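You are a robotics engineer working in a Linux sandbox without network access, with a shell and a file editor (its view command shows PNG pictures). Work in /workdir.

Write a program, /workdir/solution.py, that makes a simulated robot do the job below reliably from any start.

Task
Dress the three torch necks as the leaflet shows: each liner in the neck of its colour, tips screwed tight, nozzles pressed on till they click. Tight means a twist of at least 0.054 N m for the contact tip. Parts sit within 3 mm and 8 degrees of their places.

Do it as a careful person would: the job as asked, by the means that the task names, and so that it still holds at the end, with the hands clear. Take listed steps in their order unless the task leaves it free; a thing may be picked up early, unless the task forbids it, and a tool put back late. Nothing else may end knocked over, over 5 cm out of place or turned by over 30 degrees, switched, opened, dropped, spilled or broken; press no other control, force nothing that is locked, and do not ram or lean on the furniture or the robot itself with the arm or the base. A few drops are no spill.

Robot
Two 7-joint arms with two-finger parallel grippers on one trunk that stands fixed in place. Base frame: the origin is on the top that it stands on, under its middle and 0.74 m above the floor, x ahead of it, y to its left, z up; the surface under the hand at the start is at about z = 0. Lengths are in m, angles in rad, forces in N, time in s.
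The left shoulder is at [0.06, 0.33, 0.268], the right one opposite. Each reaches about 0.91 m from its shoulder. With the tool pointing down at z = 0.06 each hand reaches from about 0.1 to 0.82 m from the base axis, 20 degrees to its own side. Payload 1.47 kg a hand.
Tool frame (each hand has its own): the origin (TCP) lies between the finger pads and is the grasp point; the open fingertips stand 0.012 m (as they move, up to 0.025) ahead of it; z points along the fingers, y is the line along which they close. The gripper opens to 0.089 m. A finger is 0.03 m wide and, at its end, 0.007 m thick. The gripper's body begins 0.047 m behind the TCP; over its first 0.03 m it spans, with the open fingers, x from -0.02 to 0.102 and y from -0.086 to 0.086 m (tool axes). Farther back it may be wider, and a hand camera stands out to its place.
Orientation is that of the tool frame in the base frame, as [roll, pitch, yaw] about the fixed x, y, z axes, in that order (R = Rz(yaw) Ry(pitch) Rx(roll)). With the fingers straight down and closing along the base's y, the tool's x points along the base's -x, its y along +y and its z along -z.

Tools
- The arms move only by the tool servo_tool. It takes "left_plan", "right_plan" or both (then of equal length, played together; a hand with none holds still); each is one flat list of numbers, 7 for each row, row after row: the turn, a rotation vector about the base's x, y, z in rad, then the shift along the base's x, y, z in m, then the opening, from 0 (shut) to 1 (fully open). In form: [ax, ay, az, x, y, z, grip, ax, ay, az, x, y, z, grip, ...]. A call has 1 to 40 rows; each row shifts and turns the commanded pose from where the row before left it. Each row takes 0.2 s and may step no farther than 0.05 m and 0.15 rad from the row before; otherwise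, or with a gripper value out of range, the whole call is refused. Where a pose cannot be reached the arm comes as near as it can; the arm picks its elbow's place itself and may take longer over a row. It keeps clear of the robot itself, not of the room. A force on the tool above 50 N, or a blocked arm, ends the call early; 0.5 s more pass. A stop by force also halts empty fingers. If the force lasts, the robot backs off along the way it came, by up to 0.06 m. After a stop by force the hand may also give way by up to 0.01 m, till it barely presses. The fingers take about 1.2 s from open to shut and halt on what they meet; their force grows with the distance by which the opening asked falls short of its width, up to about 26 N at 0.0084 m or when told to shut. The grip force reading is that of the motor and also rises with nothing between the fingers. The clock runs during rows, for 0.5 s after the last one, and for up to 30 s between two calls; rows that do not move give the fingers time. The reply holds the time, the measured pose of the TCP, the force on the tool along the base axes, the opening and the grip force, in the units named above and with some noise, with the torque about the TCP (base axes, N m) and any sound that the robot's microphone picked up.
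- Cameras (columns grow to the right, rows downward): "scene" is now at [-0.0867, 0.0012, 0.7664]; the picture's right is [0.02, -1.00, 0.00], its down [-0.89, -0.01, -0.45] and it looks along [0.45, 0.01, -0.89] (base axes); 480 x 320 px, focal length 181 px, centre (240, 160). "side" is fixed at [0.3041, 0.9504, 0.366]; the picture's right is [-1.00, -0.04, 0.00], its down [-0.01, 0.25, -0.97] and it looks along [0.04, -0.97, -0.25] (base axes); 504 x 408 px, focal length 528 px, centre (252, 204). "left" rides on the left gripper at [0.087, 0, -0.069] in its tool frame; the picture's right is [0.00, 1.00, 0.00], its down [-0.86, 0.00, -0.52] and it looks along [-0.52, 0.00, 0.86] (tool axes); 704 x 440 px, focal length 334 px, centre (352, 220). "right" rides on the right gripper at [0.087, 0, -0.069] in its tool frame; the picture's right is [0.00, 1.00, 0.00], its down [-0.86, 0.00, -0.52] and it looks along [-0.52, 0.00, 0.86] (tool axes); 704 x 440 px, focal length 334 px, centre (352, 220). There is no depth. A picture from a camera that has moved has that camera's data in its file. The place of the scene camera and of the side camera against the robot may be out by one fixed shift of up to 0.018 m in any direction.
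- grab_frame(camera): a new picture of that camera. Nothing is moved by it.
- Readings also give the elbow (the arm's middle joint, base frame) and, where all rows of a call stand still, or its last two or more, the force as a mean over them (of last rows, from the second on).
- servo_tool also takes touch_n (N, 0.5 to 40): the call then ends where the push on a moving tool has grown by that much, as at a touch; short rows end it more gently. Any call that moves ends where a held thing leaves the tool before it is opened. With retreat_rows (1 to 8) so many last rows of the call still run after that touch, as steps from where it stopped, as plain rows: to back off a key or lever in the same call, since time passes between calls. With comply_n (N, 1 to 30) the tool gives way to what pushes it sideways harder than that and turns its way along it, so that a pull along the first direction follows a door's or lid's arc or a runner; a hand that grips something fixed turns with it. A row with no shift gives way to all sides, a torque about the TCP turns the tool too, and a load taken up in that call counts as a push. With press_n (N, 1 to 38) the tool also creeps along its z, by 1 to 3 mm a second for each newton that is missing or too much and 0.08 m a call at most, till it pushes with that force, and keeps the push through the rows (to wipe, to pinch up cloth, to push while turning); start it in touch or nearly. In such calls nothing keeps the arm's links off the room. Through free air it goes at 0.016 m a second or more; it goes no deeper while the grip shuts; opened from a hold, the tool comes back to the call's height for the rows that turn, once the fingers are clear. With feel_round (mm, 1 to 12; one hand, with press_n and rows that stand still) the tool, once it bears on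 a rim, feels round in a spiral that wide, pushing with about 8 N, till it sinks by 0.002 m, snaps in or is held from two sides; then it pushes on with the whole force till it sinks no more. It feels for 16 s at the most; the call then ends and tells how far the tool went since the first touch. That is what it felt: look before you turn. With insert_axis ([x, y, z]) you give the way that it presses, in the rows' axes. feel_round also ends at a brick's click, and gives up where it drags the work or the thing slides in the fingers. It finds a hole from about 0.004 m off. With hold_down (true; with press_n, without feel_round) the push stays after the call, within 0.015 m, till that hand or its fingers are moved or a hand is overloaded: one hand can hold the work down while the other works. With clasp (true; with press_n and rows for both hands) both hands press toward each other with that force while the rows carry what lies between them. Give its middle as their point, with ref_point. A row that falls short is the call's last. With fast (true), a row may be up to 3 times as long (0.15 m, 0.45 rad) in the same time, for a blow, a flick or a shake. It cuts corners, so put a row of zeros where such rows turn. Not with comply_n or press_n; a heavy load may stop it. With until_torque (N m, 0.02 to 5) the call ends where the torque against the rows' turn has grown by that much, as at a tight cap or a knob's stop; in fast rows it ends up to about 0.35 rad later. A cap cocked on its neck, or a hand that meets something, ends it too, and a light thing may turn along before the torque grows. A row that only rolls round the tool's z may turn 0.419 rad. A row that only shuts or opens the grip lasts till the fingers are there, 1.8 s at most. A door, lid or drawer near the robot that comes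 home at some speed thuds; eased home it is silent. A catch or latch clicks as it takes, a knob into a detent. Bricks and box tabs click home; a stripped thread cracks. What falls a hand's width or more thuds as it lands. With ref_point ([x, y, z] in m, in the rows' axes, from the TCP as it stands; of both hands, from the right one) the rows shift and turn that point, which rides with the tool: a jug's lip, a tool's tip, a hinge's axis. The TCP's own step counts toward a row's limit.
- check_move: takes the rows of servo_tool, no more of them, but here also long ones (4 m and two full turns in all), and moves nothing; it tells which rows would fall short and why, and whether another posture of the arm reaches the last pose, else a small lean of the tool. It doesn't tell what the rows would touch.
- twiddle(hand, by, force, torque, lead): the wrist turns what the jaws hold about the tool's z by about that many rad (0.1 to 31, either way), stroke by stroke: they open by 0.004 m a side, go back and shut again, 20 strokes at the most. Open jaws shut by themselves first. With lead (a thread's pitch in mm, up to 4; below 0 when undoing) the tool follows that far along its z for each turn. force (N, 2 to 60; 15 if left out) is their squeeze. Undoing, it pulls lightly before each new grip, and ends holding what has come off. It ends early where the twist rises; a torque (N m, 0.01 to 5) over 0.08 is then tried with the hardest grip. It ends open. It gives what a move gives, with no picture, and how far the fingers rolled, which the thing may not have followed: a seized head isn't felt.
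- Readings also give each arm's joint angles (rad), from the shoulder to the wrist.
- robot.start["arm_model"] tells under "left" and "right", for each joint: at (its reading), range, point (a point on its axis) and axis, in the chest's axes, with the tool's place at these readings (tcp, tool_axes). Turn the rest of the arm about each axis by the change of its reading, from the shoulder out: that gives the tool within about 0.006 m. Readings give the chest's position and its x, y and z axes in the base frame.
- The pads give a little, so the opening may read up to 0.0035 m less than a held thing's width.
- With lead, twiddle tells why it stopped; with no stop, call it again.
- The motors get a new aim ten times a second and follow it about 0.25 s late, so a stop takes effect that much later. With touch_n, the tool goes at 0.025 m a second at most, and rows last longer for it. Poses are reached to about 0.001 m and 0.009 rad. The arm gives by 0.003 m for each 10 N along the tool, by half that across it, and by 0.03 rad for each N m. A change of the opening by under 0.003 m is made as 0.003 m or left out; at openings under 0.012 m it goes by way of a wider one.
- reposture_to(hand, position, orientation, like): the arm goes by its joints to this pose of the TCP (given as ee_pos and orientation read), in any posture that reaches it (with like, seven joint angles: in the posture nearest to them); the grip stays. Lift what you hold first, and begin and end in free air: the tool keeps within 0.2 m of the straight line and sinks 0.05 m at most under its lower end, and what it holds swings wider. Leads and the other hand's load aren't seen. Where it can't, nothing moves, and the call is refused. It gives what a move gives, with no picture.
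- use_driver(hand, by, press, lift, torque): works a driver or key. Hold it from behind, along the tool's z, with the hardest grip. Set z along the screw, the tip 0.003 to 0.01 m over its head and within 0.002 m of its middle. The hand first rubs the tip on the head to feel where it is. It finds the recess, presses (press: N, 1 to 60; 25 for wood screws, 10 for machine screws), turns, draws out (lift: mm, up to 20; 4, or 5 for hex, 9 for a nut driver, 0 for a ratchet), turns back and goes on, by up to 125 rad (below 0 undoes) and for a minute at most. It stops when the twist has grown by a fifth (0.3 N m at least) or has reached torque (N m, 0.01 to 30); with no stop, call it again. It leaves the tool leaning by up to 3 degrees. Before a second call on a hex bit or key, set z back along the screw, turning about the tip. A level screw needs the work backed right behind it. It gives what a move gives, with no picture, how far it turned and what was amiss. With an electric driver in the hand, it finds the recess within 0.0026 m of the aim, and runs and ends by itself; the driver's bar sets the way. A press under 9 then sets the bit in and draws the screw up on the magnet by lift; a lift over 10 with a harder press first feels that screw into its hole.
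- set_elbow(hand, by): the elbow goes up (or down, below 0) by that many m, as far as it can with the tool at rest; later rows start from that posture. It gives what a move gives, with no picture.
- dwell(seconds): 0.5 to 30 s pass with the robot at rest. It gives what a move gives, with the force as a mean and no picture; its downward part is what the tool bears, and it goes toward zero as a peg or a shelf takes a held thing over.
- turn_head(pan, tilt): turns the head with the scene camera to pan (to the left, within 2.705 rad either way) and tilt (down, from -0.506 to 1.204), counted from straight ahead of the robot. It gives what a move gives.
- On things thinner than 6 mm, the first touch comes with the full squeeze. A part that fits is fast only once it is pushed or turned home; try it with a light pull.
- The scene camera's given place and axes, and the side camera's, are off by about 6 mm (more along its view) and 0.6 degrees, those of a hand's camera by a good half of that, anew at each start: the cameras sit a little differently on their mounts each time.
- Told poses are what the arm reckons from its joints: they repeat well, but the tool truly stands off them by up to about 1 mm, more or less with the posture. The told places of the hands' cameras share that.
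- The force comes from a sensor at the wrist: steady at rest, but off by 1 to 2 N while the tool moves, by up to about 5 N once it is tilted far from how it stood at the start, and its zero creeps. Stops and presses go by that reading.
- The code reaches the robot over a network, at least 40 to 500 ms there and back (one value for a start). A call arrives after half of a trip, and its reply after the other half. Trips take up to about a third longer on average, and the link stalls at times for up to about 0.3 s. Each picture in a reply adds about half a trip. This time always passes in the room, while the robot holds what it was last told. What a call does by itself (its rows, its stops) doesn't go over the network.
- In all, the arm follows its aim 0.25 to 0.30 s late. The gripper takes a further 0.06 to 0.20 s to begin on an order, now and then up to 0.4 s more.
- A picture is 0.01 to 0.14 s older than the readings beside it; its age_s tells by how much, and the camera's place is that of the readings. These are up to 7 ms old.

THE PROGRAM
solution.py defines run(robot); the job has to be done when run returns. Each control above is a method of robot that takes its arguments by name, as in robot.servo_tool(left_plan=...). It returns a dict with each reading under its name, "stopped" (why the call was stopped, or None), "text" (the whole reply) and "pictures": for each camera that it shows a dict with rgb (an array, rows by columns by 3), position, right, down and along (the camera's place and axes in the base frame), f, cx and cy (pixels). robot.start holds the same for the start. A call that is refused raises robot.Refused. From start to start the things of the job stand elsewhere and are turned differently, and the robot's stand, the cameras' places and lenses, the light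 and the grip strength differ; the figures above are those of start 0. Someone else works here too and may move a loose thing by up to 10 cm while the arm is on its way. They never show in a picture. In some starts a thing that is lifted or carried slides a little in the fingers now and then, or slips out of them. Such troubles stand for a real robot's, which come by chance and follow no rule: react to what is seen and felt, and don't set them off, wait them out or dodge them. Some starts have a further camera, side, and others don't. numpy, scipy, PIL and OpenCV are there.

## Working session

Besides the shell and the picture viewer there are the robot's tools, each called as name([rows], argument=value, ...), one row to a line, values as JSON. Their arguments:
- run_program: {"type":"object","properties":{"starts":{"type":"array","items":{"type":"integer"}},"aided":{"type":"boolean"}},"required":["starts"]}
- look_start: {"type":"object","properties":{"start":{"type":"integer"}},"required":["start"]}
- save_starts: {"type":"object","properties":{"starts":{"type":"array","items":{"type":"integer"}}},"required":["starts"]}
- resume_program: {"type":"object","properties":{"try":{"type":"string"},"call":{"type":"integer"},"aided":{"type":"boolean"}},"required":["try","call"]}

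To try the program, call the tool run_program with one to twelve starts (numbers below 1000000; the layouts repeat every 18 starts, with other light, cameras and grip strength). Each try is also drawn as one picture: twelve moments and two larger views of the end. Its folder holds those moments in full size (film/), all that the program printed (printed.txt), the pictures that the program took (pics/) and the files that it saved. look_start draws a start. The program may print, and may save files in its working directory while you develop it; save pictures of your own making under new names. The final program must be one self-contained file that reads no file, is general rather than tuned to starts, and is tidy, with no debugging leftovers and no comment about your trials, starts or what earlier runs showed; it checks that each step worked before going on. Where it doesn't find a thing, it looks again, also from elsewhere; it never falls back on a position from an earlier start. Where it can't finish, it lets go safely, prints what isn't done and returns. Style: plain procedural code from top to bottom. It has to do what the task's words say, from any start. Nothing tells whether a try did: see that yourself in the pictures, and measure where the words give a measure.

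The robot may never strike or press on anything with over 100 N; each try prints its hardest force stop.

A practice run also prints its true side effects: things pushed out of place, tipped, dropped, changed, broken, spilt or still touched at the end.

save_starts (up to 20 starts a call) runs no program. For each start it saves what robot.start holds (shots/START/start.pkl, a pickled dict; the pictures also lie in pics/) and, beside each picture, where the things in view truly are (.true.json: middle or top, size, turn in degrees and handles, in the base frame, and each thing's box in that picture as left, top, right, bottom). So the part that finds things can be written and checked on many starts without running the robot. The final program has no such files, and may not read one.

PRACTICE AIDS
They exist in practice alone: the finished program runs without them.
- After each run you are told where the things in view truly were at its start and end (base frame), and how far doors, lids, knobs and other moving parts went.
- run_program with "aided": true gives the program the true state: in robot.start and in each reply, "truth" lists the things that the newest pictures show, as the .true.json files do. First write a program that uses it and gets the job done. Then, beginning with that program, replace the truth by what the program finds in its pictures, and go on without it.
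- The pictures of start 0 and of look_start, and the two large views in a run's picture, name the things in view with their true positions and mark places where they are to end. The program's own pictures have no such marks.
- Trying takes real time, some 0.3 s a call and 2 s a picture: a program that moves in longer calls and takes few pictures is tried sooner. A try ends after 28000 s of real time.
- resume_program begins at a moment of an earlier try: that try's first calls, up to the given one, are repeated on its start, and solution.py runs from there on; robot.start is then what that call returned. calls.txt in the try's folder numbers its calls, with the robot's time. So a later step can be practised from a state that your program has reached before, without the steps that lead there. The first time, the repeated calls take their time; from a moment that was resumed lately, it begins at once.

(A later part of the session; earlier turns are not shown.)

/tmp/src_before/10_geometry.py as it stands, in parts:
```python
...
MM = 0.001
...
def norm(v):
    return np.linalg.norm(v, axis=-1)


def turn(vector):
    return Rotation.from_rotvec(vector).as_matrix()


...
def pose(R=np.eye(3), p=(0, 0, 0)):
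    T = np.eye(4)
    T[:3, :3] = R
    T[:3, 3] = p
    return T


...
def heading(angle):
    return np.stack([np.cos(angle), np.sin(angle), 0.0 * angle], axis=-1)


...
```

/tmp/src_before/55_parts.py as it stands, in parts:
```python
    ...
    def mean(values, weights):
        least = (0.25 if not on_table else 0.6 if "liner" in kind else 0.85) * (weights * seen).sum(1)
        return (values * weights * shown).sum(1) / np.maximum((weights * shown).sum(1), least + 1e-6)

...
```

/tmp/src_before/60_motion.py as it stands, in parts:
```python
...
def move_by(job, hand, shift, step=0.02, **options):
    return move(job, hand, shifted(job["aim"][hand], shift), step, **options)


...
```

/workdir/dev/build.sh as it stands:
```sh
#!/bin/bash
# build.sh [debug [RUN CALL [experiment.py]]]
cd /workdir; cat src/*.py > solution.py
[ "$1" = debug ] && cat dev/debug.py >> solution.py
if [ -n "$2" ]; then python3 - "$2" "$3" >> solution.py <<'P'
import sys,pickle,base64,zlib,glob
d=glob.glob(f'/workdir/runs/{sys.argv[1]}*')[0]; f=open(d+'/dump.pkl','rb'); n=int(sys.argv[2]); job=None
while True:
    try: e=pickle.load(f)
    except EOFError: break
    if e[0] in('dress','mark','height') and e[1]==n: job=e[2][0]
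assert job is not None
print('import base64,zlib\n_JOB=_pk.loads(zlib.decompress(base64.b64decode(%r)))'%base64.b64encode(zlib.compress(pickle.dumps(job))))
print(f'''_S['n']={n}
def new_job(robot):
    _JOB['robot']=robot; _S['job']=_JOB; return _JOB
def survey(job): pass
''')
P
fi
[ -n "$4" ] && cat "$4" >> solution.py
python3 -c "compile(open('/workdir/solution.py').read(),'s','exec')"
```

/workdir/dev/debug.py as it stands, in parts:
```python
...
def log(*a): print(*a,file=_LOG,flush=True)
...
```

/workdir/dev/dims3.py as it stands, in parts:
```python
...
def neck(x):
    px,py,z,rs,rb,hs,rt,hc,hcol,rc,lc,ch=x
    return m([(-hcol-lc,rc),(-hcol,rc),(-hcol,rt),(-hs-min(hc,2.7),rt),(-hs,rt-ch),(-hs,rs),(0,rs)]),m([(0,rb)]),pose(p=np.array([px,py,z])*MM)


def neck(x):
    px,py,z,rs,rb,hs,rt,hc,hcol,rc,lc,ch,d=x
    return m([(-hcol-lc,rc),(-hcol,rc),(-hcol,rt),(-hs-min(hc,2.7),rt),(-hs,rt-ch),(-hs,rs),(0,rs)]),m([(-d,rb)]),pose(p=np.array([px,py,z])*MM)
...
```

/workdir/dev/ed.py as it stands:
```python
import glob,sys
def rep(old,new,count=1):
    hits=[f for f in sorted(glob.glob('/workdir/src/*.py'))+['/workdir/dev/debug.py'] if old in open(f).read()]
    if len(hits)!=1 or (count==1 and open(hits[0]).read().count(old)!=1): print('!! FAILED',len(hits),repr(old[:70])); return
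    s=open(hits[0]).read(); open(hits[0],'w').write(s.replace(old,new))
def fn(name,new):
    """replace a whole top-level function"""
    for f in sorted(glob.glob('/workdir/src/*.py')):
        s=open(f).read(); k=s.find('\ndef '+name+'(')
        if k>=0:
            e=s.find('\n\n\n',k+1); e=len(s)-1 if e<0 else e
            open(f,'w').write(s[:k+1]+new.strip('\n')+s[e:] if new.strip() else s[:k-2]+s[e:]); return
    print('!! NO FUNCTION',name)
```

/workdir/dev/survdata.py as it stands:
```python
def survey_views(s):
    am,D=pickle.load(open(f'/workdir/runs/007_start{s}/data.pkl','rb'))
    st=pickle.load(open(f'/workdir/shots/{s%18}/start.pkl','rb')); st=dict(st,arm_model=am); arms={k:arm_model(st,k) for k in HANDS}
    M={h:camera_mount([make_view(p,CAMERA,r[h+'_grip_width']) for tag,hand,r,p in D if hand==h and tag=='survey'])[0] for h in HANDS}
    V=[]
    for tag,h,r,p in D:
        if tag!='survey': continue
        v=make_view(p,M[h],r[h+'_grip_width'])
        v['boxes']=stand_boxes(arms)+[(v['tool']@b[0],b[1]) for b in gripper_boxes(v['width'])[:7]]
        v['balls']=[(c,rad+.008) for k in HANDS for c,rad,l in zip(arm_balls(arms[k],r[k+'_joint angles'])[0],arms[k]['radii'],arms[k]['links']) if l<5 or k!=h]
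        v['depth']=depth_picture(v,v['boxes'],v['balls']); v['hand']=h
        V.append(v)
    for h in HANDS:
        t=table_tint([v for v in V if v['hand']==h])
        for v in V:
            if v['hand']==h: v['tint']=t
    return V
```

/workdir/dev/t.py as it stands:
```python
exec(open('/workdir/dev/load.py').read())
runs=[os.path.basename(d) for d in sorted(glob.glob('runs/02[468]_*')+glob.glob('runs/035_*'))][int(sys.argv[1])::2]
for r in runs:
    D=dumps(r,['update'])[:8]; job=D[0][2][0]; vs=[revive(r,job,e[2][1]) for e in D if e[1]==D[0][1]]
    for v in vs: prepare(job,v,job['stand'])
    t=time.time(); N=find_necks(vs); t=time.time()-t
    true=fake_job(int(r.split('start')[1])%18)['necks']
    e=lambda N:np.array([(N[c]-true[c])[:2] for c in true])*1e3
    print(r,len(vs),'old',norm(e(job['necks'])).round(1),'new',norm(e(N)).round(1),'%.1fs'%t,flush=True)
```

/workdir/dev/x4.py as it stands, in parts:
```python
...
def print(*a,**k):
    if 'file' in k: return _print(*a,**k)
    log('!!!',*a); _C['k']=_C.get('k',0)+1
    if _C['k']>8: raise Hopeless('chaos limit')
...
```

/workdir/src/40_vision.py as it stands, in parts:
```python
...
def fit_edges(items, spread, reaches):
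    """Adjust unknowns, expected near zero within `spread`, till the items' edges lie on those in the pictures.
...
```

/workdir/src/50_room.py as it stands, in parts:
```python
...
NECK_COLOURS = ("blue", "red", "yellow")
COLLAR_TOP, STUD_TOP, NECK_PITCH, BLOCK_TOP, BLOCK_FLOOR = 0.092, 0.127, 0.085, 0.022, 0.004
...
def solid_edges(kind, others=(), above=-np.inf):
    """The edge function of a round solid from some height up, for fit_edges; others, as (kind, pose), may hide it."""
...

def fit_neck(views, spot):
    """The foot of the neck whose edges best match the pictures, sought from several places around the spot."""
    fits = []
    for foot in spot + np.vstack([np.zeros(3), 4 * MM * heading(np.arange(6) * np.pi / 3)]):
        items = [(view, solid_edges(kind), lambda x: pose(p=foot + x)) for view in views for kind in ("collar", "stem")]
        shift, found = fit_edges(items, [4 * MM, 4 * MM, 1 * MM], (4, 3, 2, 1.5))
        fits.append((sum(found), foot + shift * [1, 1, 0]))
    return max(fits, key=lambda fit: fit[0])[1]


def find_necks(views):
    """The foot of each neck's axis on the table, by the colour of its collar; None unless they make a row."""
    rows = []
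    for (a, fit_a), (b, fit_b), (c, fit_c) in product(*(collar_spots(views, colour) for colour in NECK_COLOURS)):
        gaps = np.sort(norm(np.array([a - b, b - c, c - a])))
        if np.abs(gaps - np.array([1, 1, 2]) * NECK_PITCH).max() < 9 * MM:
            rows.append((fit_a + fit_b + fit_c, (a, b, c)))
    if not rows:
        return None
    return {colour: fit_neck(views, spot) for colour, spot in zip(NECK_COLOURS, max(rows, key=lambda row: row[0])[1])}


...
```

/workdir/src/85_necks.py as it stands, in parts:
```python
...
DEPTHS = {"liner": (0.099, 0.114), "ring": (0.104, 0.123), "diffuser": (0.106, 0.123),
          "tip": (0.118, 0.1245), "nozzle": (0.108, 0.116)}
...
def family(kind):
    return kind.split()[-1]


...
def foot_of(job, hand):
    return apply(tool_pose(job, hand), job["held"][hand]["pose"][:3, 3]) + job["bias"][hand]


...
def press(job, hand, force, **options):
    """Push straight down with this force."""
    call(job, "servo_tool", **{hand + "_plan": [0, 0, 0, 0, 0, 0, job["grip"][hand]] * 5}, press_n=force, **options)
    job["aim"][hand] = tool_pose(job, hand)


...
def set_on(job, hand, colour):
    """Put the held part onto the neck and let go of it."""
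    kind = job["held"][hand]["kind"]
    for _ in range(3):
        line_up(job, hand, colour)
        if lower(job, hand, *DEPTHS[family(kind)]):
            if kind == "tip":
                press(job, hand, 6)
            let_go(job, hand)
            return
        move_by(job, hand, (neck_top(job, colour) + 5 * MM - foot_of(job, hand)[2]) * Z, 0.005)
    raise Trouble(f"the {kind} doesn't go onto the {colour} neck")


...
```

```bash
cd /workdir; cat > /tmp/e.py <<'E'
exec(open('dev/ed.py').read())
fn('fit_neck','''
def fit_row(views, spots):
    """The feet of the row of necks whose edges best match the pictures, sought from several places near the spots."""
    axis = np.linalg.svd(spots - spots.mean(0))[2][0]
    arms = np.outer(np.round((spots - spots.mean(0)) @ axis / NECK_PITCH), axis * NECK_PITCH)
    fits = []
    for centre in spots.mean(0) + np.vstack([np.zeros(3), 3 * MM * heading(np.arange(6) * np.pi / 3)]):
        items = [(view, solid_edges(kind), lambda x, arm=arm: pose(p=centre + x[:3] + turn(x[3] * Z) @ arm))
                 for view, kind, arm in product(views, ("collar", "stem"), arms)]
        x, found = fit_edges(items, [4 * MM, 4 * MM, 1 * MM, 0.04], (4, 3, 2, 1.5))
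        fits.append((sum(found), centre + x[:3] * [1, 1, 0] + arms @ turn(x[3] * Z).T))
    return max(fits, key=lambda fit: fit[0])[1]
''')
rep('''    if not rows:
        return None
    return {colour: fit_neck(views, spot) for colour, spot in zip(NECK_COLOURS, max(rows, key=lambda row: row[0])[1])}
''','''    return dict(zip(NECK_COLOURS, fit_row(views, max(rows, key=lambda row: row[0])[1]))) if rows else None
''')
rep("rows.append((fit_a + fit_b + fit_c, (a, b, c)))","rows.append((fit_a + fit_b + fit_c, np.array([a, b, c])))")
E
python3 /tmp/e.py; export OMP_NUM_THREADS=1; python3 dev/t.py 0 > /tmp/a.txt 2>&1 & python3 dev/t.py 1 > /tmp/b.txt 2>&1; wait; sort /tmp/a.txt /tmp/b.txt | sed 's/  */ /g; s/.*_start//; s/ 8 old//; s/ [0-9.]*s$//' | paste - - - ; grep -h '@@' runs/*/log.txt | sed 's/  */ /g' | cut -c1-170 | head -40
```

```text
19 [1.3 1.5 1.3] new [1.4 1.3 1.3]	27 [0.7 1.2 0.9] new [0.8 0.4 0.8]	47 [1.2 1.8 1.3] new [1.4 1.4 1.4]
54 [0.5 0.8 0.4] new [0.6 0.6 0.6]	57 [1. 1.1 0.9] new [1.1 1. 1. ]	58 [1.3 1.8 1.2] new [1.6 1.5 1.4]
59 [0.7 1.1 2. ] new [0.8 0.8 0.8]	60 [1.9 2.3 2.1] new [1.8 0.6 0.5]	66 [0.3 0.7 1.3] new [0.3 0.3 0.3]
67 [1.9 1.3 1.3] new [1.9 1.4 1. ]	68 [0.3 0.2 1.3] new [0.5 0.5 0.6]	69 [0.5 0.8 0.9] new [0.5 0.5 0.8]
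70 [0.3 0.5 0.4] new [0.4 0.4 0.4]	71 [1.4 1.6 1.4] new [1.5 1.4 1.4]	72 [0.5 0.8 3.3] new [0.7 0.9 1.1]
73 [0.6 1.3 2.4] new [0.7 0.9 1.1]	74 [0.6 0.5 0.7] new [0.8 0.8 0.7]	75 [2.7 2.4 2.3] new [2.1 1.8 1.5]
76 [0.2 0.4 0.8] new [0.2 0.3 0.4]	77 [1.5 2. 2.1] new [1.6 1.9 2.1]	78 [1.4 1. 1.3] new [1. 1.2 1.5]
79 [0.7 1. 0.6] new [0.9 0.8 0.8]	80 [0.8 0.5 0.9] new [0.9 0.9 0.8]	81 [0.9 0.9 0.6] new [0.8 0.8 0.8]
82 [2. 1.8 1.7] new [2.1 1.9 1.8]	83 [0.7 1. 1.9] new [1. 0.8 0.7]	84 [1. 0.4 0.7] new [1.1 0.9 0.7]
85 [0.8 0.8 0.6] new [0.7 0.7 0.8]	86 [1. 0.9 0.9] new [1. 0.9 0.9]	87 [1.7 1.9 0.9] new [1.3 1.1 0.9]
88 [1.3 1.5 1.4] new [1.4 1.4 1.4]	89 [0.2 0.3 0.5] new [0.3 0.4 0.4]	90 [3.3 1.6 1.8] new [1.4 1.4 1.5]
91 [0.9 0.7 0.5] new [0.7 0.6 0.5]	92 [0.5 0.3 0.2] new [0.5 0.2 0. ]	93 [1.4 1.1 1.1] new [1.3 1.2 1.1]
100 [0.8 0.6 0.4] new [0.5 0.5 0.6]	101 [0.3 0.9 1.1] new [0.8 0.7 0.7]	102 [0.4 0.5 0.5] new [0.3 0.3 0.4]
103 [1.7 0.8 0.7] new [0.9 0.2 0.5]	82 [1.6 1.5 1.6] new [1.6 1.6 1.6]	89 [1. 0.7 1.6] new [1.1 1.1 1.1]
94 [6.4 1.5 1.6] new [1.6 1.6 1.6]	95 [1.4 1.5 1.4] new [1.5 1.5 1.4]	96 [0.7 0.5 0.2] new [0.7 0.6 0.4]
97 [0.3 0.4 0.3] new [0.4 0.3 0.3]	98 [1.8 1.8 1.6] new [1.9 1.8 1.6]	99 [1.6 1.4 0.9] new [1.4 1.2 1.1]
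@@ drop blue liner route [406. 207. 195.] rel [ 63. 157. 195.] | truth d=[-14.6 2.2 2. ] tilt 90 yaw -102.0 z [-0.001, 0.006]
@@ recovered blue liner 60 calls 2 troubles
@@ drop blue liner route [179. 67. 164.] rel [-164. 17. 164.] | truth d=[ -44.8 -186.9 2. ] tilt 90 yaw -120.0 z [-0.001, 0.006]
@@ recovered blue liner 27 calls 2 troubles
@@ drop yellow liner lift [406. 351. 72.] rel [ 63. 301. 72.] | truth d=[-2.2 -0.9 29. ] tilt 0 yaw -140.0 z [0.004, 0.054]
@@ recovered yellow liner 18 calls 1 troubles
@@ drop yellow liner neck [351. 24. 172.] rel [ 8. -26. 172.] | truth d=[-62.2 1.8 2. ] tilt 90 yaw 90.0 z [-0.001, 0.006]
@@ recovered yellow liner 53 calls 5 troubles
@@ drop ring lift [251. -83. 25.] rel [ -93. -133. 25.] | truth d=[8.5 1.4 6. ] tilt 0 yaw -66.0 z [0.0, 0.012]
@@ recovered ring 18 calls 1 troubles
@@ drop ring lift [259. -81. 55.] rel [ -84. -131. 55.] | truth d=[0.1 0.1 6. ] tilt 0 yaw -70.0 z [0.0, 0.012]
@@ recovered ring 18 calls 1 troubles
@@ drop ring route [265. -78. 168.] rel [ -78. -128. 168.] | truth d=[-11. 6.1 6. ] tilt 0 yaw -78.0 z [0.0, 0.012]
@@ recovered ring 18 calls 2 troubles
@@ drop diffuser route [449. 196. 166.] rel [106. 146. 166.] | truth d=[ -26.2 -155.9 10. ] tilt 90 yaw -86.0 z [-0.001, 0.02]
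@@ recovered diffuser 38 calls 2 troubles
@@ drop diffuser route [ 185. -124. 86.] rel [-158. -174. 86.] | truth d=[-8.3 -6.8 10. ] tilt 90 yaw 128.0 z [-0.004, 0.023]
@@ recovered diffuser 33 calls 2 troubles
@@ drop diffuser lift [237. 47. 25.] rel [-106. -3. 25.] | truth d=[-0.1 -1.1 7. ] tilt 180 yaw -156.0 z [0.0, 0.014]
@@ recovered diffuser 17 calls 1 troubles
@@ drop tip route [ 247. -143. 83.] rel [ -96. -193. 83.] | truth d=[14.3 11.4 6. ] tilt 91 yaw -77.0 z [-0.003, 0.016]
@@ recovered tip 24 calls 1 troubles
@@ drop tip route [ 272. -151. 110.] rel [ -71. -202. 110.] | truth d=[ 51.2 -120.5 6. ] tilt 91 yaw 19.0 z [-0.003, 0.016]
@@ recovered tip 23 calls 2 troubles
@@ drop tip route [341. 136. 207.] rel [ -2. 86. 207.] | truth d=[-75.1 -9.1 6. ] tilt 91 yaw 119.0 z [0.0, 0.013]
@@ recovered tip 24 calls 2 troubles
@@ drop nozzle route [ 387. -152. 151.] rel [ 44. -202. 151.] | truth d=[ -15.6 -110.2 13. ] tilt 90 yaw -8.0 z [0.0, 0.026]
@@ recovered nozzle 24 calls 1 troubles
@@ drop nozzle lift [ 379. -263. 52.] rel [ 36. -314. 52.] | truth d=[76.3 -8.5 13. ] tilt 90 yaw 175.0 z [-0.005, 0.031]
@@ recovered nozzle 17 calls 1 troubles
@@ drop nozzle lift [ 455. -271. 40.] rel [ 112. -321. 40.] | truth d=[-1.8 -4.9 13. ] tilt 90 yaw 173.0 z [-0.005, 0.031]
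@@ recovered nozzle 17 calls 1 troubles
@@ right right 0.3 0 0 0.04 0.008 row 1 tip r 157.5 least 98.5 at z 112 box 11 ['joint 2, 4 at its end (1 is at the shoulder)']
@@ right right 0.3 0 0 0.04 0.05 row 2 tip r 155.0 least 96.0 at z 152 box 11 ['joint 2, 4 at its end (1 is at the shoulder)']
@@ right right 0.3 0 0 0.0 0.008 row 1 tip r 157.5 least 98.5 at z 112 box 11 ['joint 2, 4 at its end (1 is at the shoulder)']
@@ right right 0.3 0.4 0 0.04 0.008 row 32 tip r 80.0 least 65.4 at z 124 box 11 ["the arm would meet the robot's body"]
@@ right right 0.3 0.4 0 0.04 0.05 row 32 tip r 80.0 least 65.4 at z 168 box 11 ["the arm would meet the robot's body"]
@@ right right 0.3 0.4 0 0.0 0.008 row 32 tip r 80.0 least 65.3 at z 16 box 2 ["the arm would meet the robot's body"]
@@ right right 0.3 0.8 0 0.04 0.008 row 38 tip r 65.0 least 57.4 at z 20 box 0 ["the arm would meet the robot's body"]
@@ right right 0.3 0.8 0 0.04 0.05 row 35 tip r 72.5 least 64.5 at z 60 box 2 ["the arm would meet the robot's body"]
```

```bash
cd /workdir; cat > /tmp/e.py <<'E'
exec(open('dev/ed.py').read())
fn('lower','''
def lower(job, hand, colour, depth, enough):
    """Lower the held part toward the depth, feeling for the way where it bears on a rim; whether it is on the neck."""
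    for _ in range(2):
        if foot_of(job, hand)[2] > enough:
            move_by(job, hand, (depth - foot_of(job, hand)[2]) * Z, 0.0015, touch_n=3)
        if foot_of(job, hand)[2] > enough:
            press(job, hand, 8, feel_round=3)
        if norm((foot_of(job, hand) - job["necks"][colour])[:2]) > 4.5 * MM:
            return False
    return foot_of(job, hand)[2] < enough
''')
rep("if lower(job, hand, *DEPTHS[family(kind)]):","if lower(job, hand, colour, *DEPTHS[family(kind)]):")
E
python3 /tmp/e.py; python3 - <<'E'
import glob,re,numpy as np
out={}
for f in sorted(glob.glob('/workdir/runs/02[468]_*/log.txt')+glob.glob('/workdir/runs/035_*/log.txt')):
    for l in open(f):
        if l.startswith('necks'): N=np.array([x.split(',') for x in re.findall(r'\[([^\]]*)\]',l)],float)
        if l.startswith('====='): k=l.split()[1:3]; k='liner' if k[1]=='liner' else k[0]
        if 'lowered to' in l:
            p=np.array(re.findall(r'\[([^\]]*)\]',l)[0].split(),float); d=np.linalg.norm(N-p[:2],axis=1).min(); out.setdefault(k,[]).append((round(d,1),round(p[2]),f.split('/')[3][-2:]))
for k,v in out.items(): print(k,len(v),np.median([x[0] for x in v]),[(float(a),b,c) for a,b,c in sorted(v)[-7:]])
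E
dev/build.sh debug "" "" dev/x4.py
```

```text
liner 140 0.4 [(0.9, 97, '82'), (0.9, 98, '72'), (0.9, 99, '47'), (0.9, 99, '81'), (1.0, 100, '91'), (3.5, 89, '59'), (7.2, 94, '94')]
ring 138 0.4 [(0.7, 118, '70'), (0.8, 104, '98'), (0.8, 116, '82'), (0.8, 116, '83'), (0.9, 102, '85'), (0.9, 118, '90'), (1.4, 115, '76')]
diffuser 138 0.3 [(0.7, 115, '90'), (0.7, 116, '58'), (0.8, 110, '03'), (0.8, 114, '69'), (0.9, 111, '77'), (0.9, 112, '87'), (0.9, 113, '57')]
tip 137 0.5 [(1.6, 120, '98'), (1.7, 120, '82'), (1.8, 120, '75'), (1.8, 122, '95'), (2.0, 120, '95'), (2.5, 122, '90'), (3.2, 122, '71')]
nozzle 142 0.5 [(2.1, 109, '58'), (2.3, 108, '72'), (2.4, 109, '83'), (3.0, 104, '59'), (3.1, 151, '79'), (3.1, 156, '79'), (4.1, 103, '88')]
```

run_program(starts=[0,1,2,3,4,5,6,7,8,9,11,13], aided=true)

```text
start 0: the program ran to its end; ended at 1730 s after 803 calls; force stops 0; side effects: none; picture: runs/036_start0/film.png
truly, at the start (base frame, m): blue wire liner middle [0.405, 0.3, 0.029], turned -90.0 degrees; insulator ring middle [0.471, -0.028, 0.006], turned 171.0 degrees; gas diffuser middle [0.512, 0.34, 0.007], turned 4.0 degrees; red wire liner middle [0.405, 0.25, 0.029], turned -90.0 degrees; insulator ring middle [0.235, 0.213, 0.006], turned 19.0 degrees; gas diffuser middle [0.465, 0.307, 0.007], turned 158.0 degrees; yellow wire liner middle [0.405, 0.35, 0.029], turned -90.0 degrees; insulator ring middle [0.254, 0.375, 0.006], turned 44.0 degrees; gas diffuser middle [0.474, 0.145, 0.007], turned 175.0 degrees; contact tip middle [0.183, 0.0, 0.006], turned -104.0 degrees; plated nozzle middle [0.361, -0.248, 0.013], turned 172.0 degrees; contact tip middle [0.261, -0.163, 0.006], turned 114.0 degrees; plated nozzle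 middle [0.109, -0.22, 0.013], turned -59.0 degrees; contact tip middle [0.18, -0.356, 0.006], turned -160.0 degrees; plated nozzle middle [0.293, 0.012, 0.013], turned 71.0 degrees; leaflet middle [0.614, 0.065, 0.133], turned -87.0 degrees
truly, at the end (base frame, m): blue wire liner middle [0.121, -0.102, 0.002], turned -80.0 degrees; insulator ring middle [0.375, -0.003, 0.04], turned 142.0 degrees; gas diffuser middle [0.512, 0.34, 0.007], turned 4.0 degrees; red wire liner middle [0.193, 0.181, 0.002], turned 36.0 degrees; insulator ring middle [0.235, 0.213, 0.006], turned 19.0 degrees; gas diffuser middle [0.36, -0.33, 0.007], turned -25.0 degrees; yellow wire liner middle [0.405, 0.35, 0.029], turned -90.0 degrees; insulator ring middle [0.254, 0.375, 0.006], turned 44.0 degrees; gas diffuser middle [0.474, 0.145, 0.007], turned 175.0 degrees; contact tip middle [0.151, 0.0, 0.019], turned 65.0 degrees; plated nozzle middle [0.104, 0.268, 0.012], turned -57.0 degrees; contact tip middle [0.258, -0.163, 0.006], turned 112.0 degrees; plated nozzle middle [0.109, -0.22, 0.013], turned -59.0 degrees; contact tip middle [0.18, -0.356, 0.006], turned -160.0 degrees; plated nozzle middle [0.21, -0.06, 0.013], turned -1.0 degrees; leaflet middle [0.614, 0.065, 0.133], turned -87.0 degrees

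start 1: the program ran to its end; ended at 1919 s after 918 calls; force stops 0; side effects: none; picture: runs/036_start1/film.png
truly, at the start (base frame, m): blue wire liner middle [0.305, 0.15, 0.029], turned -90.0 degrees; insulator ring middle [0.399, 0.249, 0.006], turned -96.0 degrees; gas diffuser middle [0.128, 0.197, 0.007], turned -66.0 degrees; red wire liner middle [0.305, 0.1, 0.029], turned -90.0 degrees; insulator ring middle [0.253, 0.199, 0.006], turned 57.0 degrees; gas diffuser middle [0.321, -0.117, 0.007], turned -143.0 degrees; yellow wire liner middle [0.305, 0.2, 0.029], turned -90.0 degrees; insulator ring middle [0.035, -0.106, 0.006], turned 149.0 degrees; gas diffuser middle [0.138, -0.031, 0.007], turned 3.0 degrees; contact tip middle [0.332, -0.397, 0.006], turned 102.0 degrees; plated nozzle middle [0.227, -0.305, 0.013], turned -169.0 degrees; contact tip middle [0.32, -0.311, 0.006], turned 142.0 degrees; plated nozzle middle [0.354, -0.224, 0.013], turned -179.0 degrees; contact tip middle [0.237, -0.36, 0.006], turned -123.0 degrees; plated nozzle middle [0.152, -0.303, 0.013], turned -91.0 degrees; leaflet middle [0.478, -0.127, 0.133], turned -86.0 degrees
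truly, at the end (base frame, m): blue wire liner middle [0.147, 0.091, 0.002], turned 177.0 degrees; insulator ring middle [0.269, 0.33, 0.006], turned 75.0 degrees; gas diffuser middle [0.128, 0.197, 0.007], turned -66.0 degrees; red wire liner middle [0.36, 0.328, 0.002], turned -1.0 degrees; insulator ring middle [0.253, 0.199, 0.006], turned 57.0 degrees; gas diffuser middle [0.321, -0.117, 0.007], turned -143.0 degrees; yellow wire liner middle [0.305, 0.2, 0.029], turned -90.0 degrees; insulator ring middle [0.035, -0.106, 0.006], turned 149.0 degrees; gas diffuser middle [0.154, -0.038, 0.007], turned -2.0 degrees; contact tip middle [0.332, -0.397, 0.006], turned 102.0 degrees; plated nozzle middle [0.227, -0.305, 0.013], turned -169.0 degrees; contact tip middle [0.39, 0.239, 0.006], turned -1.0 degrees; plated nozzle middle [0.363, -0.077, 0.027], turned 120.0 degrees; contact tip middle [0.237, -0.36, 0.006], turned -123.0 degrees; plated nozzle middle [0.152, -0.303, 0.013], turned -91.0 degrees

start 2: the program ran to its end; ended at 2265 s after 1110 calls; force stops 0; side effects: none; picture: runs/036_start2/film.png
truly, at the start (base frame, m): blue wire liner middle [0.305, 0.25, 0.029], turned -90.0 degrees; insulator ring middle [0.093, 0.011, 0.006], turned -86.0 degrees; gas diffuser middle [0.054, 0.214, 0.007], turned 115.0 degrees; red wire liner middle [0.305, 0.2, 0.029], turned -90.0 degrees; insulator ring middle [0.115, 0.198, 0.006], turned -164.0 degrees; gas diffuser middle [0.261, 0.204, 0.007], turned 71.0 degrees; yellow wire liner middle [0.305, 0.3, 0.029], turned -90.0 degrees; insulator ring middle [0.257, 0.38, 0.006], turned -71.0 degrees; gas diffuser middle [0.219, 0.194, 0.007], turned 133.0 degrees; contact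 tip middle [0.407, -0.164, 0.006], turned -5.0 degrees; plated nozzle middle [0.002, -0.183, 0.013], turned -40.0 degrees; contact tip middle [0.159, -0.106, 0.006], turned -57.0 degrees; plated nozzle middle [0.339, 0.094, 0.013], turned 133.0 degrees; contact tip middle [0.445, -0.255, 0.006], turned -50.0 degrees; plated nozzle middle [0.237, -0.223, 0.013], turned -34.0 degrees; leaflet middle [0.518, 0.104, 0.133], turned -99.0 degrees
truly, at the end (base frame, m): blue wire liner middle [0.247, 0.039, 0.059], turned 16.0 degrees; insulator ring middle [0.331, -0.21, 0.006], turned 118.0 degrees; gas diffuser middle [0.054, 0.214, 0.007], turned 115.0 degrees; red wire liner middle [0.305, 0.2, 0.029], turned -90.0 degrees; insulator ring middle [0.116, 0.198, 0.006], turned -164.0 degrees; gas diffuser middle [0.361, -0.33, 0.007], turned 71.0 degrees; insulator ring middle [0.257, 0.38, 0.006], turned -71.0 degrees; gas diffuser middle [0.219, 0.194, 0.007], turned 133.0 degrees; contact tip middle [0.407, -0.164, 0.006], turned -5.0 degrees; plated nozzle middle [0.0, -0.186, 0.012], turned -130.0 degrees; contact tip middle [0.159, -0.106, 0.006], turned -57.0 degrees; plated nozzle middle [0.241, 0.084, 0.13], turned -5.0 degrees; contact tip middle [0.24, -0.061, 0.04], turned 173.0 degrees; plated nozzle middle [0.237, -0.223, 0.013], turned -34.0 degrees

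start 3: the program ran to its end; ended at 1638 s after 803 calls; force stops 0; side effects: neck insulator on the floor; neck nozzle on the floor; picture: runs/036_start3/film.png
truly, at the start (base frame, m): blue wire liner middle [0.405, 0.2, 0.029], turned -90.0 degrees; insulator ring middle [0.341, 0.164, 0.006], turned -113.0 degrees; gas diffuser middle [0.152, 0.36, 0.007], turned 75.0 degrees; red wire liner middle [0.405, 0.15, 0.029], turned -90.0 degrees; insulator ring middle [0.222, -0.077, 0.006], turned 162.0 degrees; gas diffuser middle [0.195, 0.007, 0.007], turned -133.0 degrees; yellow wire liner middle [0.405, 0.25, 0.029], turned -90.0 degrees; insulator ring middle [0.348, 0.299, 0.006], turned 113.0 degrees; gas diffuser middle [0.172, 0.305, 0.007], turned 117.0 degrees; contact tip middle [0.439, 0.028, 0.006], turned 2.0 degrees; plated nozzle middle [0.106, -0.158, 0.013], turned 6.0 degrees; contact tip middle [0.214, -0.293, 0.006], turned -45.0 degrees; plated nozzle middle [0.457, -0.128, 0.013], turned 109.0 degrees; contact tip middle [0.242, -0.16, 0.006], turned -170.0 degrees; plated nozzle middle [0.426, -0.245, 0.013], turned -23.0 degrees; leaflet middle [0.622, -0.075, 0.133], turned -81.0 degrees
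truly, at the end (base frame, m): blue wire liner middle [0.15, 0.091, 0.002], turned -2.0 degrees; insulator ring middle [0.269, 0.241, 0.006], turned -101.0 degrees; gas diffuser middle [0.152, 0.36, 0.007], turned 75.0 degrees; red wire liner middle [0.406, 0.149, 0.029], turned -76.0 degrees; insulator ring middle [-0.013, 0.542, -0.729], turned 64.0 degrees; gas diffuser middle [0.24, 0.411, 0.007], turned -55.0 degrees; yellow wire liner middle [0.24, 0.121, 0.002], turned 0.0 degrees; insulator ring middle [0.272, 0.385, 0.006], turned 95.0 degrees; gas diffuser middle [0.172, 0.305, 0.007], turned 117.0 degrees; contact tip middle [0.439, 0.028, 0.006], turned 2.0 degrees; plated nozzle middle [0.104, -0.23, 0.013], turned 89.0 degrees; contact tip middle [0.214, -0.293, 0.006], turned -45.0 degrees; plated nozzle middle [0.272, 1.043, -0.727], turned 56.0 degrees; contact tip middle [0.125, -0.279, 0.006], turned 23.0 degrees; plated nozzle middle [0.211, 0.0, 0.013], turned 0.0 degrees; leaflet middle [0.622, -0.075, 0.133], turned -81.0 degrees

start 4: the program ran to its end; ended at 1932 s after 884 calls; force stops 0; side effects: none; picture: runs/036_start4/film.png
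truly, at the start (base frame, m): blue wire liner middle [0.305, 0.25, 0.029], turned -90.0 degrees; insulator ring middle [0.243, 0.178, 0.006], turned -11.0 degrees; gas diffuser middle [0.329, 0.065, 0.007], turned 32.0 degrees; red wire liner middle [0.305, 0.2, 0.029], turned -90.0 degrees; insulator ring middle [0.097, 0.07, 0.006], turned -75.0 degrees; gas diffuser middle [0.101, 0.202, 0.007], turned -28.0 degrees; yellow wire liner middle [0.305, 0.3, 0.029], turned -90.0 degrees; insulator ring middle [0.174, 0.055, 0.006], turned -98.0 degrees; gas diffuser middle [0.244, 0.224, 0.007], turned 72.0 degrees; contact tip middle [0.185, -0.212, 0.006], turned -167.0 degrees; plated nozzle middle [0.393, -0.383, 0.013], turned 155.0 degrees; contact tip middle [0.369, -0.208, 0.006], turned 164.0 degrees; plated nozzle middle [0.249, -0.319, 0.013], turned 27.0 degrees; contact tip middle [0.342, 0.013, 0.006], turned -43.0 degrees; plated nozzle middle [0.087, -0.074, 0.013], turned 174.0 degrees; leaflet middle [0.525, -0.084, 0.133], turned -93.0 degrees
truly, at the end (base frame, m): blue wire liner middle [0.305, 0.25, 0.029], turned -90.0 degrees; insulator ring middle [0.33, -0.269, 0.006], turned 133.0 degrees; gas diffuser middle [0.39, 0.33, 0.007], turned 154.0 degrees; red wire liner middle [0.26, -0.018, 0.059], turned 139.0 degrees; insulator ring middle [0.097, 0.07, 0.006], turned -75.0 degrees; gas diffuser middle [0.101, 0.202, 0.007], turned -28.0 degrees; yellow wire liner middle [0.257, -0.14, 0.002], turned 91.0 degrees; insulator ring middle [0.174, 0.055, 0.006], turned -98.0 degrees; gas diffuser middle [0.239, 0.226, 0.007], turned 87.0 degrees; contact tip middle [0.185, -0.212, 0.006], turned -167.0 degrees; plated nozzle middle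 [0.393, -0.383, 0.013], turned 155.0 degrees; contact tip middle [0.39, 0.21, 0.006], turned 177.0 degrees; plated nozzle middle [0.249, -0.319, 0.013], turned 27.0 degrees; contact tip middle [0.342, 0.013, 0.006], turned -43.0 degrees; plated nozzle middle [0.361, 0.119, 0.013], turned 178.0 degrees; leaflet middle [0.525, -0.084, 0.133], turned -93.0 degrees

start 5: the program ran to its end; ended at 1279 s after 660 calls; force stops 0; side effects: none; picture: runs/036_start5/film.png
truly, at the start (base frame, m): blue wire liner middle [0.405, 0.2, 0.029], turned -90.0 degrees; insulator ring middle [0.238, 0.081, 0.006], turned -75.0 degrees; gas diffuser middle [0.441, -0.072, 0.007], turned 140.0 degrees; red wire liner middle [0.405, 0.15, 0.029], turned -90.0 degrees; insulator ring middle [0.242, 0.194, 0.006], turned 43.0 degrees; gas diffuser middle [0.146, 0.017, 0.007], turned -83.0 degrees; yellow wire liner middle [0.405, 0.25, 0.029], turned -90.0 degrees; gas diffuser middle [0.2, 0.305, 0.007], turned -90.0 degrees; contact tip middle [0.203, -0.038, 0.006], turned 50.0 degrees; plated nozzle middle [0.201, -0.443, 0.013], turned 41.0 degrees; contact tip middle [0.175, -0.204, 0.006], turned -122.0 degrees; plated nozzle middle [0.249, -0.249, 0.013], turned -125.0 degrees; contact tip middle [0.201, -0.101, 0.006], turned 162.0 degrees; plated nozzle middle [0.339, -0.303, 0.013], turned 70.0 degrees; leaflet middle [0.591, 0.026, 0.133], turned -92.0 degrees
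truly, at the end (base frame, m): blue wire liner middle [0.349, 0.148, 0.002], turned -25.0 degrees; insulator ring middle [0.181, 0.119, 0.006], turned -24.0 degrees; gas diffuser middle [0.441, -0.072, 0.007], turned 140.0 degrees; red wire liner middle [0.405, 0.15, 0.029], turned -90.0 degrees; insulator ring middle [0.144, 0.247, 0.006], turned 147.0 degrees; gas diffuser middle [0.239, 0.061, 0.007], turned 6.0 degrees; yellow wire liner middle [0.331, 0.33, 0.002], turned -1.0 degrees; gas diffuser middle [0.2, 0.305, 0.007], turned -90.0 degrees; contact tip middle [0.333, 0.24, 0.006], turned -179.0 degrees; plated nozzle middle [0.201, -0.443, 0.013], turned 41.0 degrees; contact tip middle [0.175, -0.204, 0.006], turned -122.0 degrees; plated nozzle middle [0.249, -0.249, 0.013], turned -125.0 degrees; contact tip middle [0.201, -0.101, 0.006], turned 162.0 degrees; plated nozzle middle [0.15, 0.03, 0.013], turned 179.0 degrees; leaflet middle [0.591, 0.026, 0.133], turned -92.0 degrees

start 6: the program ran to its end; ended at 1441 s after 777 calls; force stops 0; side effects: none; picture: runs/036_start6/film.png
truly, at the start (base frame, m): blue wire liner middle [0.355, 0.15, 0.029], turned -90.0 degrees; insulator ring middle [0.468, 0.062, 0.006], turned -154.0 degrees; gas diffuser middle [0.111, -0.094, 0.007], turned 91.0 degrees; red wire liner middle [0.355, 0.1, 0.029], turned -90.0 degrees; insulator ring middle [0.172, 0.021, 0.006], turned -93.0 degrees; gas diffuser middle [0.185, -0.142, 0.007], turned 151.0 degrees; yellow wire liner middle [0.355, 0.2, 0.029], turned -90.0 degrees; insulator ring middle [0.453, 0.206, 0.006], turned 178.0 degrees; gas diffuser middle [0.414, 0.004, 0.007], turned -90.0 degrees; contact tip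 middle [0.222, -0.374, 0.006], turned -16.0 degrees; plated nozzle middle [0.399, -0.282, 0.013], turned -158.0 degrees; contact tip middle [0.401, -0.101, 0.006], turned -30.0 degrees; plated nozzle middle [0.183, -0.184, 0.013], turned 1.0 degrees; contact tip middle [0.422, -0.382, 0.006], turned 142.0 degrees; plated nozzle middle [0.114, -0.411, 0.013], turned -160.0 degrees; leaflet middle [0.571, -0.198, 0.133], turned -90.0 degrees
truly, at the end (base frame, m):

start 7: the program ran to its end; ended at 2060 s after 990 calls; force stops 0; side effects: none; picture: runs/036_start7/film.png
truly, at the start (base frame, m): blue wire liner middle [0.355, 0.25, 0.029], turned -90.0 degrees; insulator ring middle [0.385, 0.065, 0.006], turned -27.0 degrees; gas diffuser middle [0.3, 0.187, 0.007], turned 50.0 degrees; red wire liner middle [0.355, 0.2, 0.029], turned -90.0 degrees; insulator ring middle [0.481, 0.304, 0.006], turned 78.0 degrees; gas diffuser middle [0.28, 0.253, 0.007], turned -69.0 degrees; yellow wire liner middle [0.355, 0.3, 0.029], turned -90.0 degrees; insulator ring middle [0.133, 0.163, 0.006], turned -68.0 degrees; gas diffuser middle [0.212, 0.403, 0.007], turned -20.0 degrees; contact tip middle [0.277, -0.198, 0.006], turned -163.0 degrees; plated nozzle middle [0.262, -0.326, 0.013], turned 100.0 degrees; contact tip middle [0.222, -0.104, 0.006], turned -99.0 degrees; plated nozzle middle [0.14, -0.14, 0.013], turned 168.0 degrees; contact tip middle [0.344, -0.16, 0.006], turned 28.0 degrees; plated nozzle middle [0.141, -0.395, 0.013], turned -93.0 degrees; leaflet middle [0.55, -0.089, 0.133], turned -83.0 degrees
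truly, at the end (base frame, m): insulator ring middle [0.38, 0.082, 0.006], turned -31.0 degrees; gas diffuser middle [0.148, -0.03, 0.007], turned 171.0 degrees; insulator ring middle [0.399, 0.096, 0.006], turned -108.0 degrees; gas diffuser middle [0.28, 0.253, 0.007], turned -69.0 degrees; yellow wire liner middle [0.355, 0.3, 0.029], turned -90.0 degrees; insulator ring middle [0.36, -0.3, 0.006], turned 156.0 degrees; gas diffuser middle [0.212, 0.403, 0.007], turned -20.0 degrees; contact tip middle [0.448, -0.074, 0.006], turned -1.0 degrees; plated nozzle middle [0.262, -0.326, 0.013], turned 100.0 degrees; contact tip middle [0.222, -0.104, 0.006], turned -99.0 degrees; plated nozzle middle [0.29, 0.084, 0.119], turned 111.0 degrees; contact tip middle [0.344, -0.159, 0.006], turned 25.0 degrees; plated nozzle middle [0.141, -0.395, 0.013], turned -93.0 degrees

start 8: the program ran to its end; ended at 1569 s after 808 calls; force stops 0; side effects: none; picture: runs/036_start8/film.png
truly, at the start (base frame, m): blue wire liner middle [0.405, 0.2, 0.029], turned -90.0 degrees; insulator ring middle [0.449, 0.082, 0.006], turned 118.0 degrees; gas diffuser middle [0.262, -0.127, 0.007], turned -179.0 degrees; red wire liner middle [0.405, 0.15, 0.029], turned -90.0 degrees; insulator ring middle [0.223, -0.09, 0.006], turned 11.0 degrees; gas diffuser middle [0.26, 0.289, 0.007], turned -36.0 degrees; yellow wire liner middle [0.405, 0.25, 0.029], turned -90.0 degrees; insulator ring middle [0.323, 0.258, 0.006], turned -80.0 degrees; gas diffuser middle [0.553, 0.333, 0.007], turned -10.0 degrees; contact tip middle [0.341, -0.236, 0.006], turned 55.0 degrees; plated nozzle middle [0.458, -0.089, 0.013], turned 84.0 degrees; contact tip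 middle [0.297, -0.41, 0.006], turned -28.0 degrees; plated nozzle middle [0.43, -0.311, 0.013], turned 85.0 degrees; contact tip middle [0.265, -0.022, 0.006], turned 178.0 degrees; plated nozzle middle [0.172, -0.287, 0.013], turned -32.0 degrees; leaflet middle [0.621, -0.052, 0.133], turned -82.0 degrees
truly, at the end (base frame, m): insulator ring middle [0.449, 0.082, 0.006], turned 118.0 degrees; gas diffuser middle [0.244, -0.144, 0.007], turned -178.0 degrees; insulator ring middle [0.34, -0.135, 0.098], turned -89.0 degrees; gas diffuser middle [0.26, 0.289, 0.007], turned -36.0 degrees; yellow wire liner middle [0.405, 0.25, 0.029], turned -90.0 degrees; insulator ring middle [0.323, 0.258, 0.006], turned -80.0 degrees; gas diffuser middle [0.271, 0.18, 0.007], turned -93.0 degrees; contact tip middle [0.18, -0.091, 0.006], turned 179.0 degrees; plated nozzle middle [0.458, -0.089, 0.013], turned 84.0 degrees; contact tip middle [0.297, -0.41, 0.006], turned -28.0 degrees; plated nozzle middle [0.362, 0.329, 0.013], turned 180.0 degrees; contact tip middle [0.265, -0.022, 0.006], turned 177.0 degrees; plated nozzle middle [0.172, -0.287, 0.013], turned -32.0 degrees; leaflet middle [0.621, -0.052, 0.133], turned -82.0 degrees

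start 9: the program ran to its end; ended at 2218 s after 1092 calls; force stops 0; side effects: none; picture: runs/036_start9/film.png
truly, at the start (base frame, m): blue wire liner middle [0.405, 0.2, 0.029], turned -90.0 degrees; insulator ring middle [0.459, 0.074, 0.006], turned -49.0 degrees; gas diffuser middle [0.433, 0.006, 0.007], turned -79.0 degrees; red wire liner middle [0.405, 0.15, 0.029], turned -90.0 degrees; insulator ring middle [0.496, 0.314, 0.006], turned -64.0 degrees; gas diffuser middle [0.342, 0.24, 0.007], turned 115.0 degrees; yellow wire liner middle [0.405, 0.25, 0.029], turned -90.0 degrees; insulator ring middle [0.303, 0.379, 0.006], turned -98.0 degrees; gas diffuser middle [0.339, 0.133, 0.007], turned -133.0 degrees; contact tip middle [0.193, -0.337, 0.006], turned 70.0 degrees; plated nozzle middle [0.381, -0.496, 0.013], turned -165.0 degrees; contact tip middle [0.434, -0.24, 0.006], turned -28.0 degrees; plated nozzle middle [0.224, -0.012, 0.013], turned 87.0 degrees; contact tip middle [0.273, -0.032, 0.006], turned -20.0 degrees; plated nozzle middle [0.305, -0.316, 0.013], turned -34.0 degrees; leaflet middle [0.626, -0.074, 0.133], turned -90.0 degrees
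truly, at the end (base frame, m): blue wire liner middle [0.405, 0.2, 0.029], turned -90.0 degrees; insulator ring middle [0.459, 0.073, 0.006], turned -50.0 degrees; gas diffuser middle [0.433, 0.006, 0.007], turned -79.0 degrees; insulator ring middle [0.362, 0.331, 0.006], turned -77.0 degrees; gas diffuser middle [-0.026, -0.054, 0.01], turned 58.0 degrees; insulator ring middle [0.303, 0.379, 0.006], turned -98.0 degrees; gas diffuser middle [0.339, 0.133, 0.007], turned -133.0 degrees; contact tip middle [0.193, -0.337, 0.006], turned 70.0 degrees; plated nozzle middle [0.295, 0.242, 0.013], turned -1.0 degrees; contact tip middle [0.367, 0.054, 0.053], turned 18.0 degrees; plated nozzle middle [0.224, -0.012, 0.013], turned 87.0 degrees; contact tip middle [0.273, -0.032, 0.006], turned -20.0 degrees; plated nozzle middle [0.305, -0.316, 0.013], turned -34.0 degrees; leaflet middle [0.626, -0.074, 0.133], turned -90.0 degrees

start 11: the program ran to its end; ended at 1538 s after 857 calls; force stops 0; side effects: none; picture: runs/036_start11/film.png
truly, at the start (base frame, m): blue wire liner middle [0.355, 0.15, 0.029], turned -90.0 degrees; insulator ring middle [0.225, -0.1, 0.006], turned 30.0 degrees; gas diffuser middle [0.371, -0.035, 0.007], turned -62.0 degrees; red wire liner middle [0.355, 0.1, 0.029], turned -90.0 degrees; insulator ring middle [0.253, 0.148, 0.006], turned -92.0 degrees; gas diffuser middle [0.213, -0.02, 0.007], turned 180.0 degrees; yellow wire liner middle [0.355, 0.2, 0.029], turned -90.0 degrees; insulator ring middle [0.146, 0.122, 0.006], turned 11.0 degrees; gas diffuser middle [0.297, 0.257, 0.007], turned -144.0 degrees; contact tip middle [0.371, 0.036, 0.006], turned -77.0 degrees; plated nozzle middle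 [0.023, -0.245, 0.013], turned 156.0 degrees; contact tip middle [0.343, -0.302, 0.006], turned 20.0 degrees; plated nozzle middle [0.215, -0.275, 0.013], turned -42.0 degrees; contact tip middle [0.206, -0.489, 0.006], turned 121.0 degrees; plated nozzle middle [0.211, -0.193, 0.013], turned -158.0 degrees; leaflet middle [0.545, -0.024, 0.133], turned -76.0 degrees
truly, at the end (base frame, m): insulator ring middle [0.225, -0.1, 0.006], turned 30.0 degrees; gas diffuser middle [0.375, -0.031, 0.007], turned -61.0 degrees; insulator ring middle [0.253, 0.148, 0.006], turned -92.0 degrees; gas diffuser middle [0.213, -0.02, 0.007], turned 180.0 degrees; yellow wire liner middle [0.352, -0.027, 0.002], turned 0.0 degrees; insulator ring middle [0.36, 0.331, 0.006], turned 109.0 degrees; gas diffuser middle [0.27, 0.27, 0.007], turned -24.0 degrees; contact tip middle [0.211, 0.059, 0.006], turned -88.0 degrees; plated nozzle middle [0.019, -0.252, 0.012], turned -101.0 degrees; contact tip middle [0.15, -0.06, 0.006], turned 88.0 degrees; plated nozzle middle [0.215, -0.275, 0.013], turned -42.0 degrees; contact tip middle [0.3, -0.334, 0.006], turned 0.0 degrees; plated nozzle middle [0.386, -0.334, 0.013], turned 0.0 degrees; leaflet middle [0.545, -0.024, 0.133], turned -76.0 degrees

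start 13: the program ran to its end; ended at 2244 s after 1028 calls; force stops 0; side effects: neck diffuser on the floor; picture: runs/036_start13/film.png
truly, at the start (base frame, m): blue wire liner middle [0.355, 0.2, 0.029], turned -90.0 degrees; insulator ring middle [0.422, 0.161, 0.006], turned -129.0 degrees; gas diffuser middle [0.09, 0.004, 0.007], turned 157.0 degrees; red wire liner middle [0.355, 0.15, 0.029], turned -90.0 degrees; insulator ring middle [0.536, 0.247, 0.006], turned 33.0 degrees; gas diffuser middle [0.329, 0.379, 0.007], turned 10.0 degrees; yellow wire liner middle [0.355, 0.25, 0.029], turned -90.0 degrees; insulator ring middle [0.146, 0.029, 0.006], turned -73.0 degrees; gas diffuser middle [0.228, 0.104, 0.007], turned -4.0 degrees; contact tip middle [0.166, -0.075, 0.006], turned -20.0 degrees; plated nozzle middle [0.252, -0.029, 0.013], turned -91.0 degrees; contact tip middle [0.249, -0.099, 0.006], turned 88.0 degrees; plated nozzle middle [0.414, -0.452, 0.013], turned 40.0 degrees; contact tip middle [0.062, -0.146, 0.006], turned 30.0 degrees; plated nozzle middle [0.196, -0.16, 0.013], turned -10.0 degrees; leaflet middle [0.577, -0.089, 0.133], turned -90.0 degrees
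truly, at the end (base frame, m): blue wire liner middle [0.3, 0.18, 0.002], turned 178.0 degrees; insulator ring middle [0.149, 0.15, 0.006], turned -178.0 degrees; gas diffuser middle [0.09, 0.004, 0.007], turned 157.0 degrees; insulator ring middle [0.211, 0.0, 0.006], turned 58.0 degrees; gas diffuser middle [0.329, 0.379, 0.007], turned 10.0 degrees; yellow wire liner middle [0.355, 0.25, 0.029], turned -90.0 degrees; insulator ring middle [0.146, 0.029, 0.006], turned -73.0 degrees; gas diffuser middle [-0.7, -0.36, -0.73], turned 50.0 degrees; contact tip middle [0.241, 0.149, 0.006], turned 180.0 degrees; plated nozzle middle [0.239, 0.33, 0.013], turned -1.0 degrees; contact tip middle [0.197, -0.096, 0.006], turned 84.0 degrees; plated nozzle middle [0.461, 0.054, 0.013], turned 180.0 degrees; contact tip middle [0.062, -0.146, 0.006], turned 30.0 degrees; plated nozzle middle [0.391, 0.329, 0.013], turned -1.0 degrees; leaflet middle [0.577, -0.089, 0.133], turned -90.0 degrees
```

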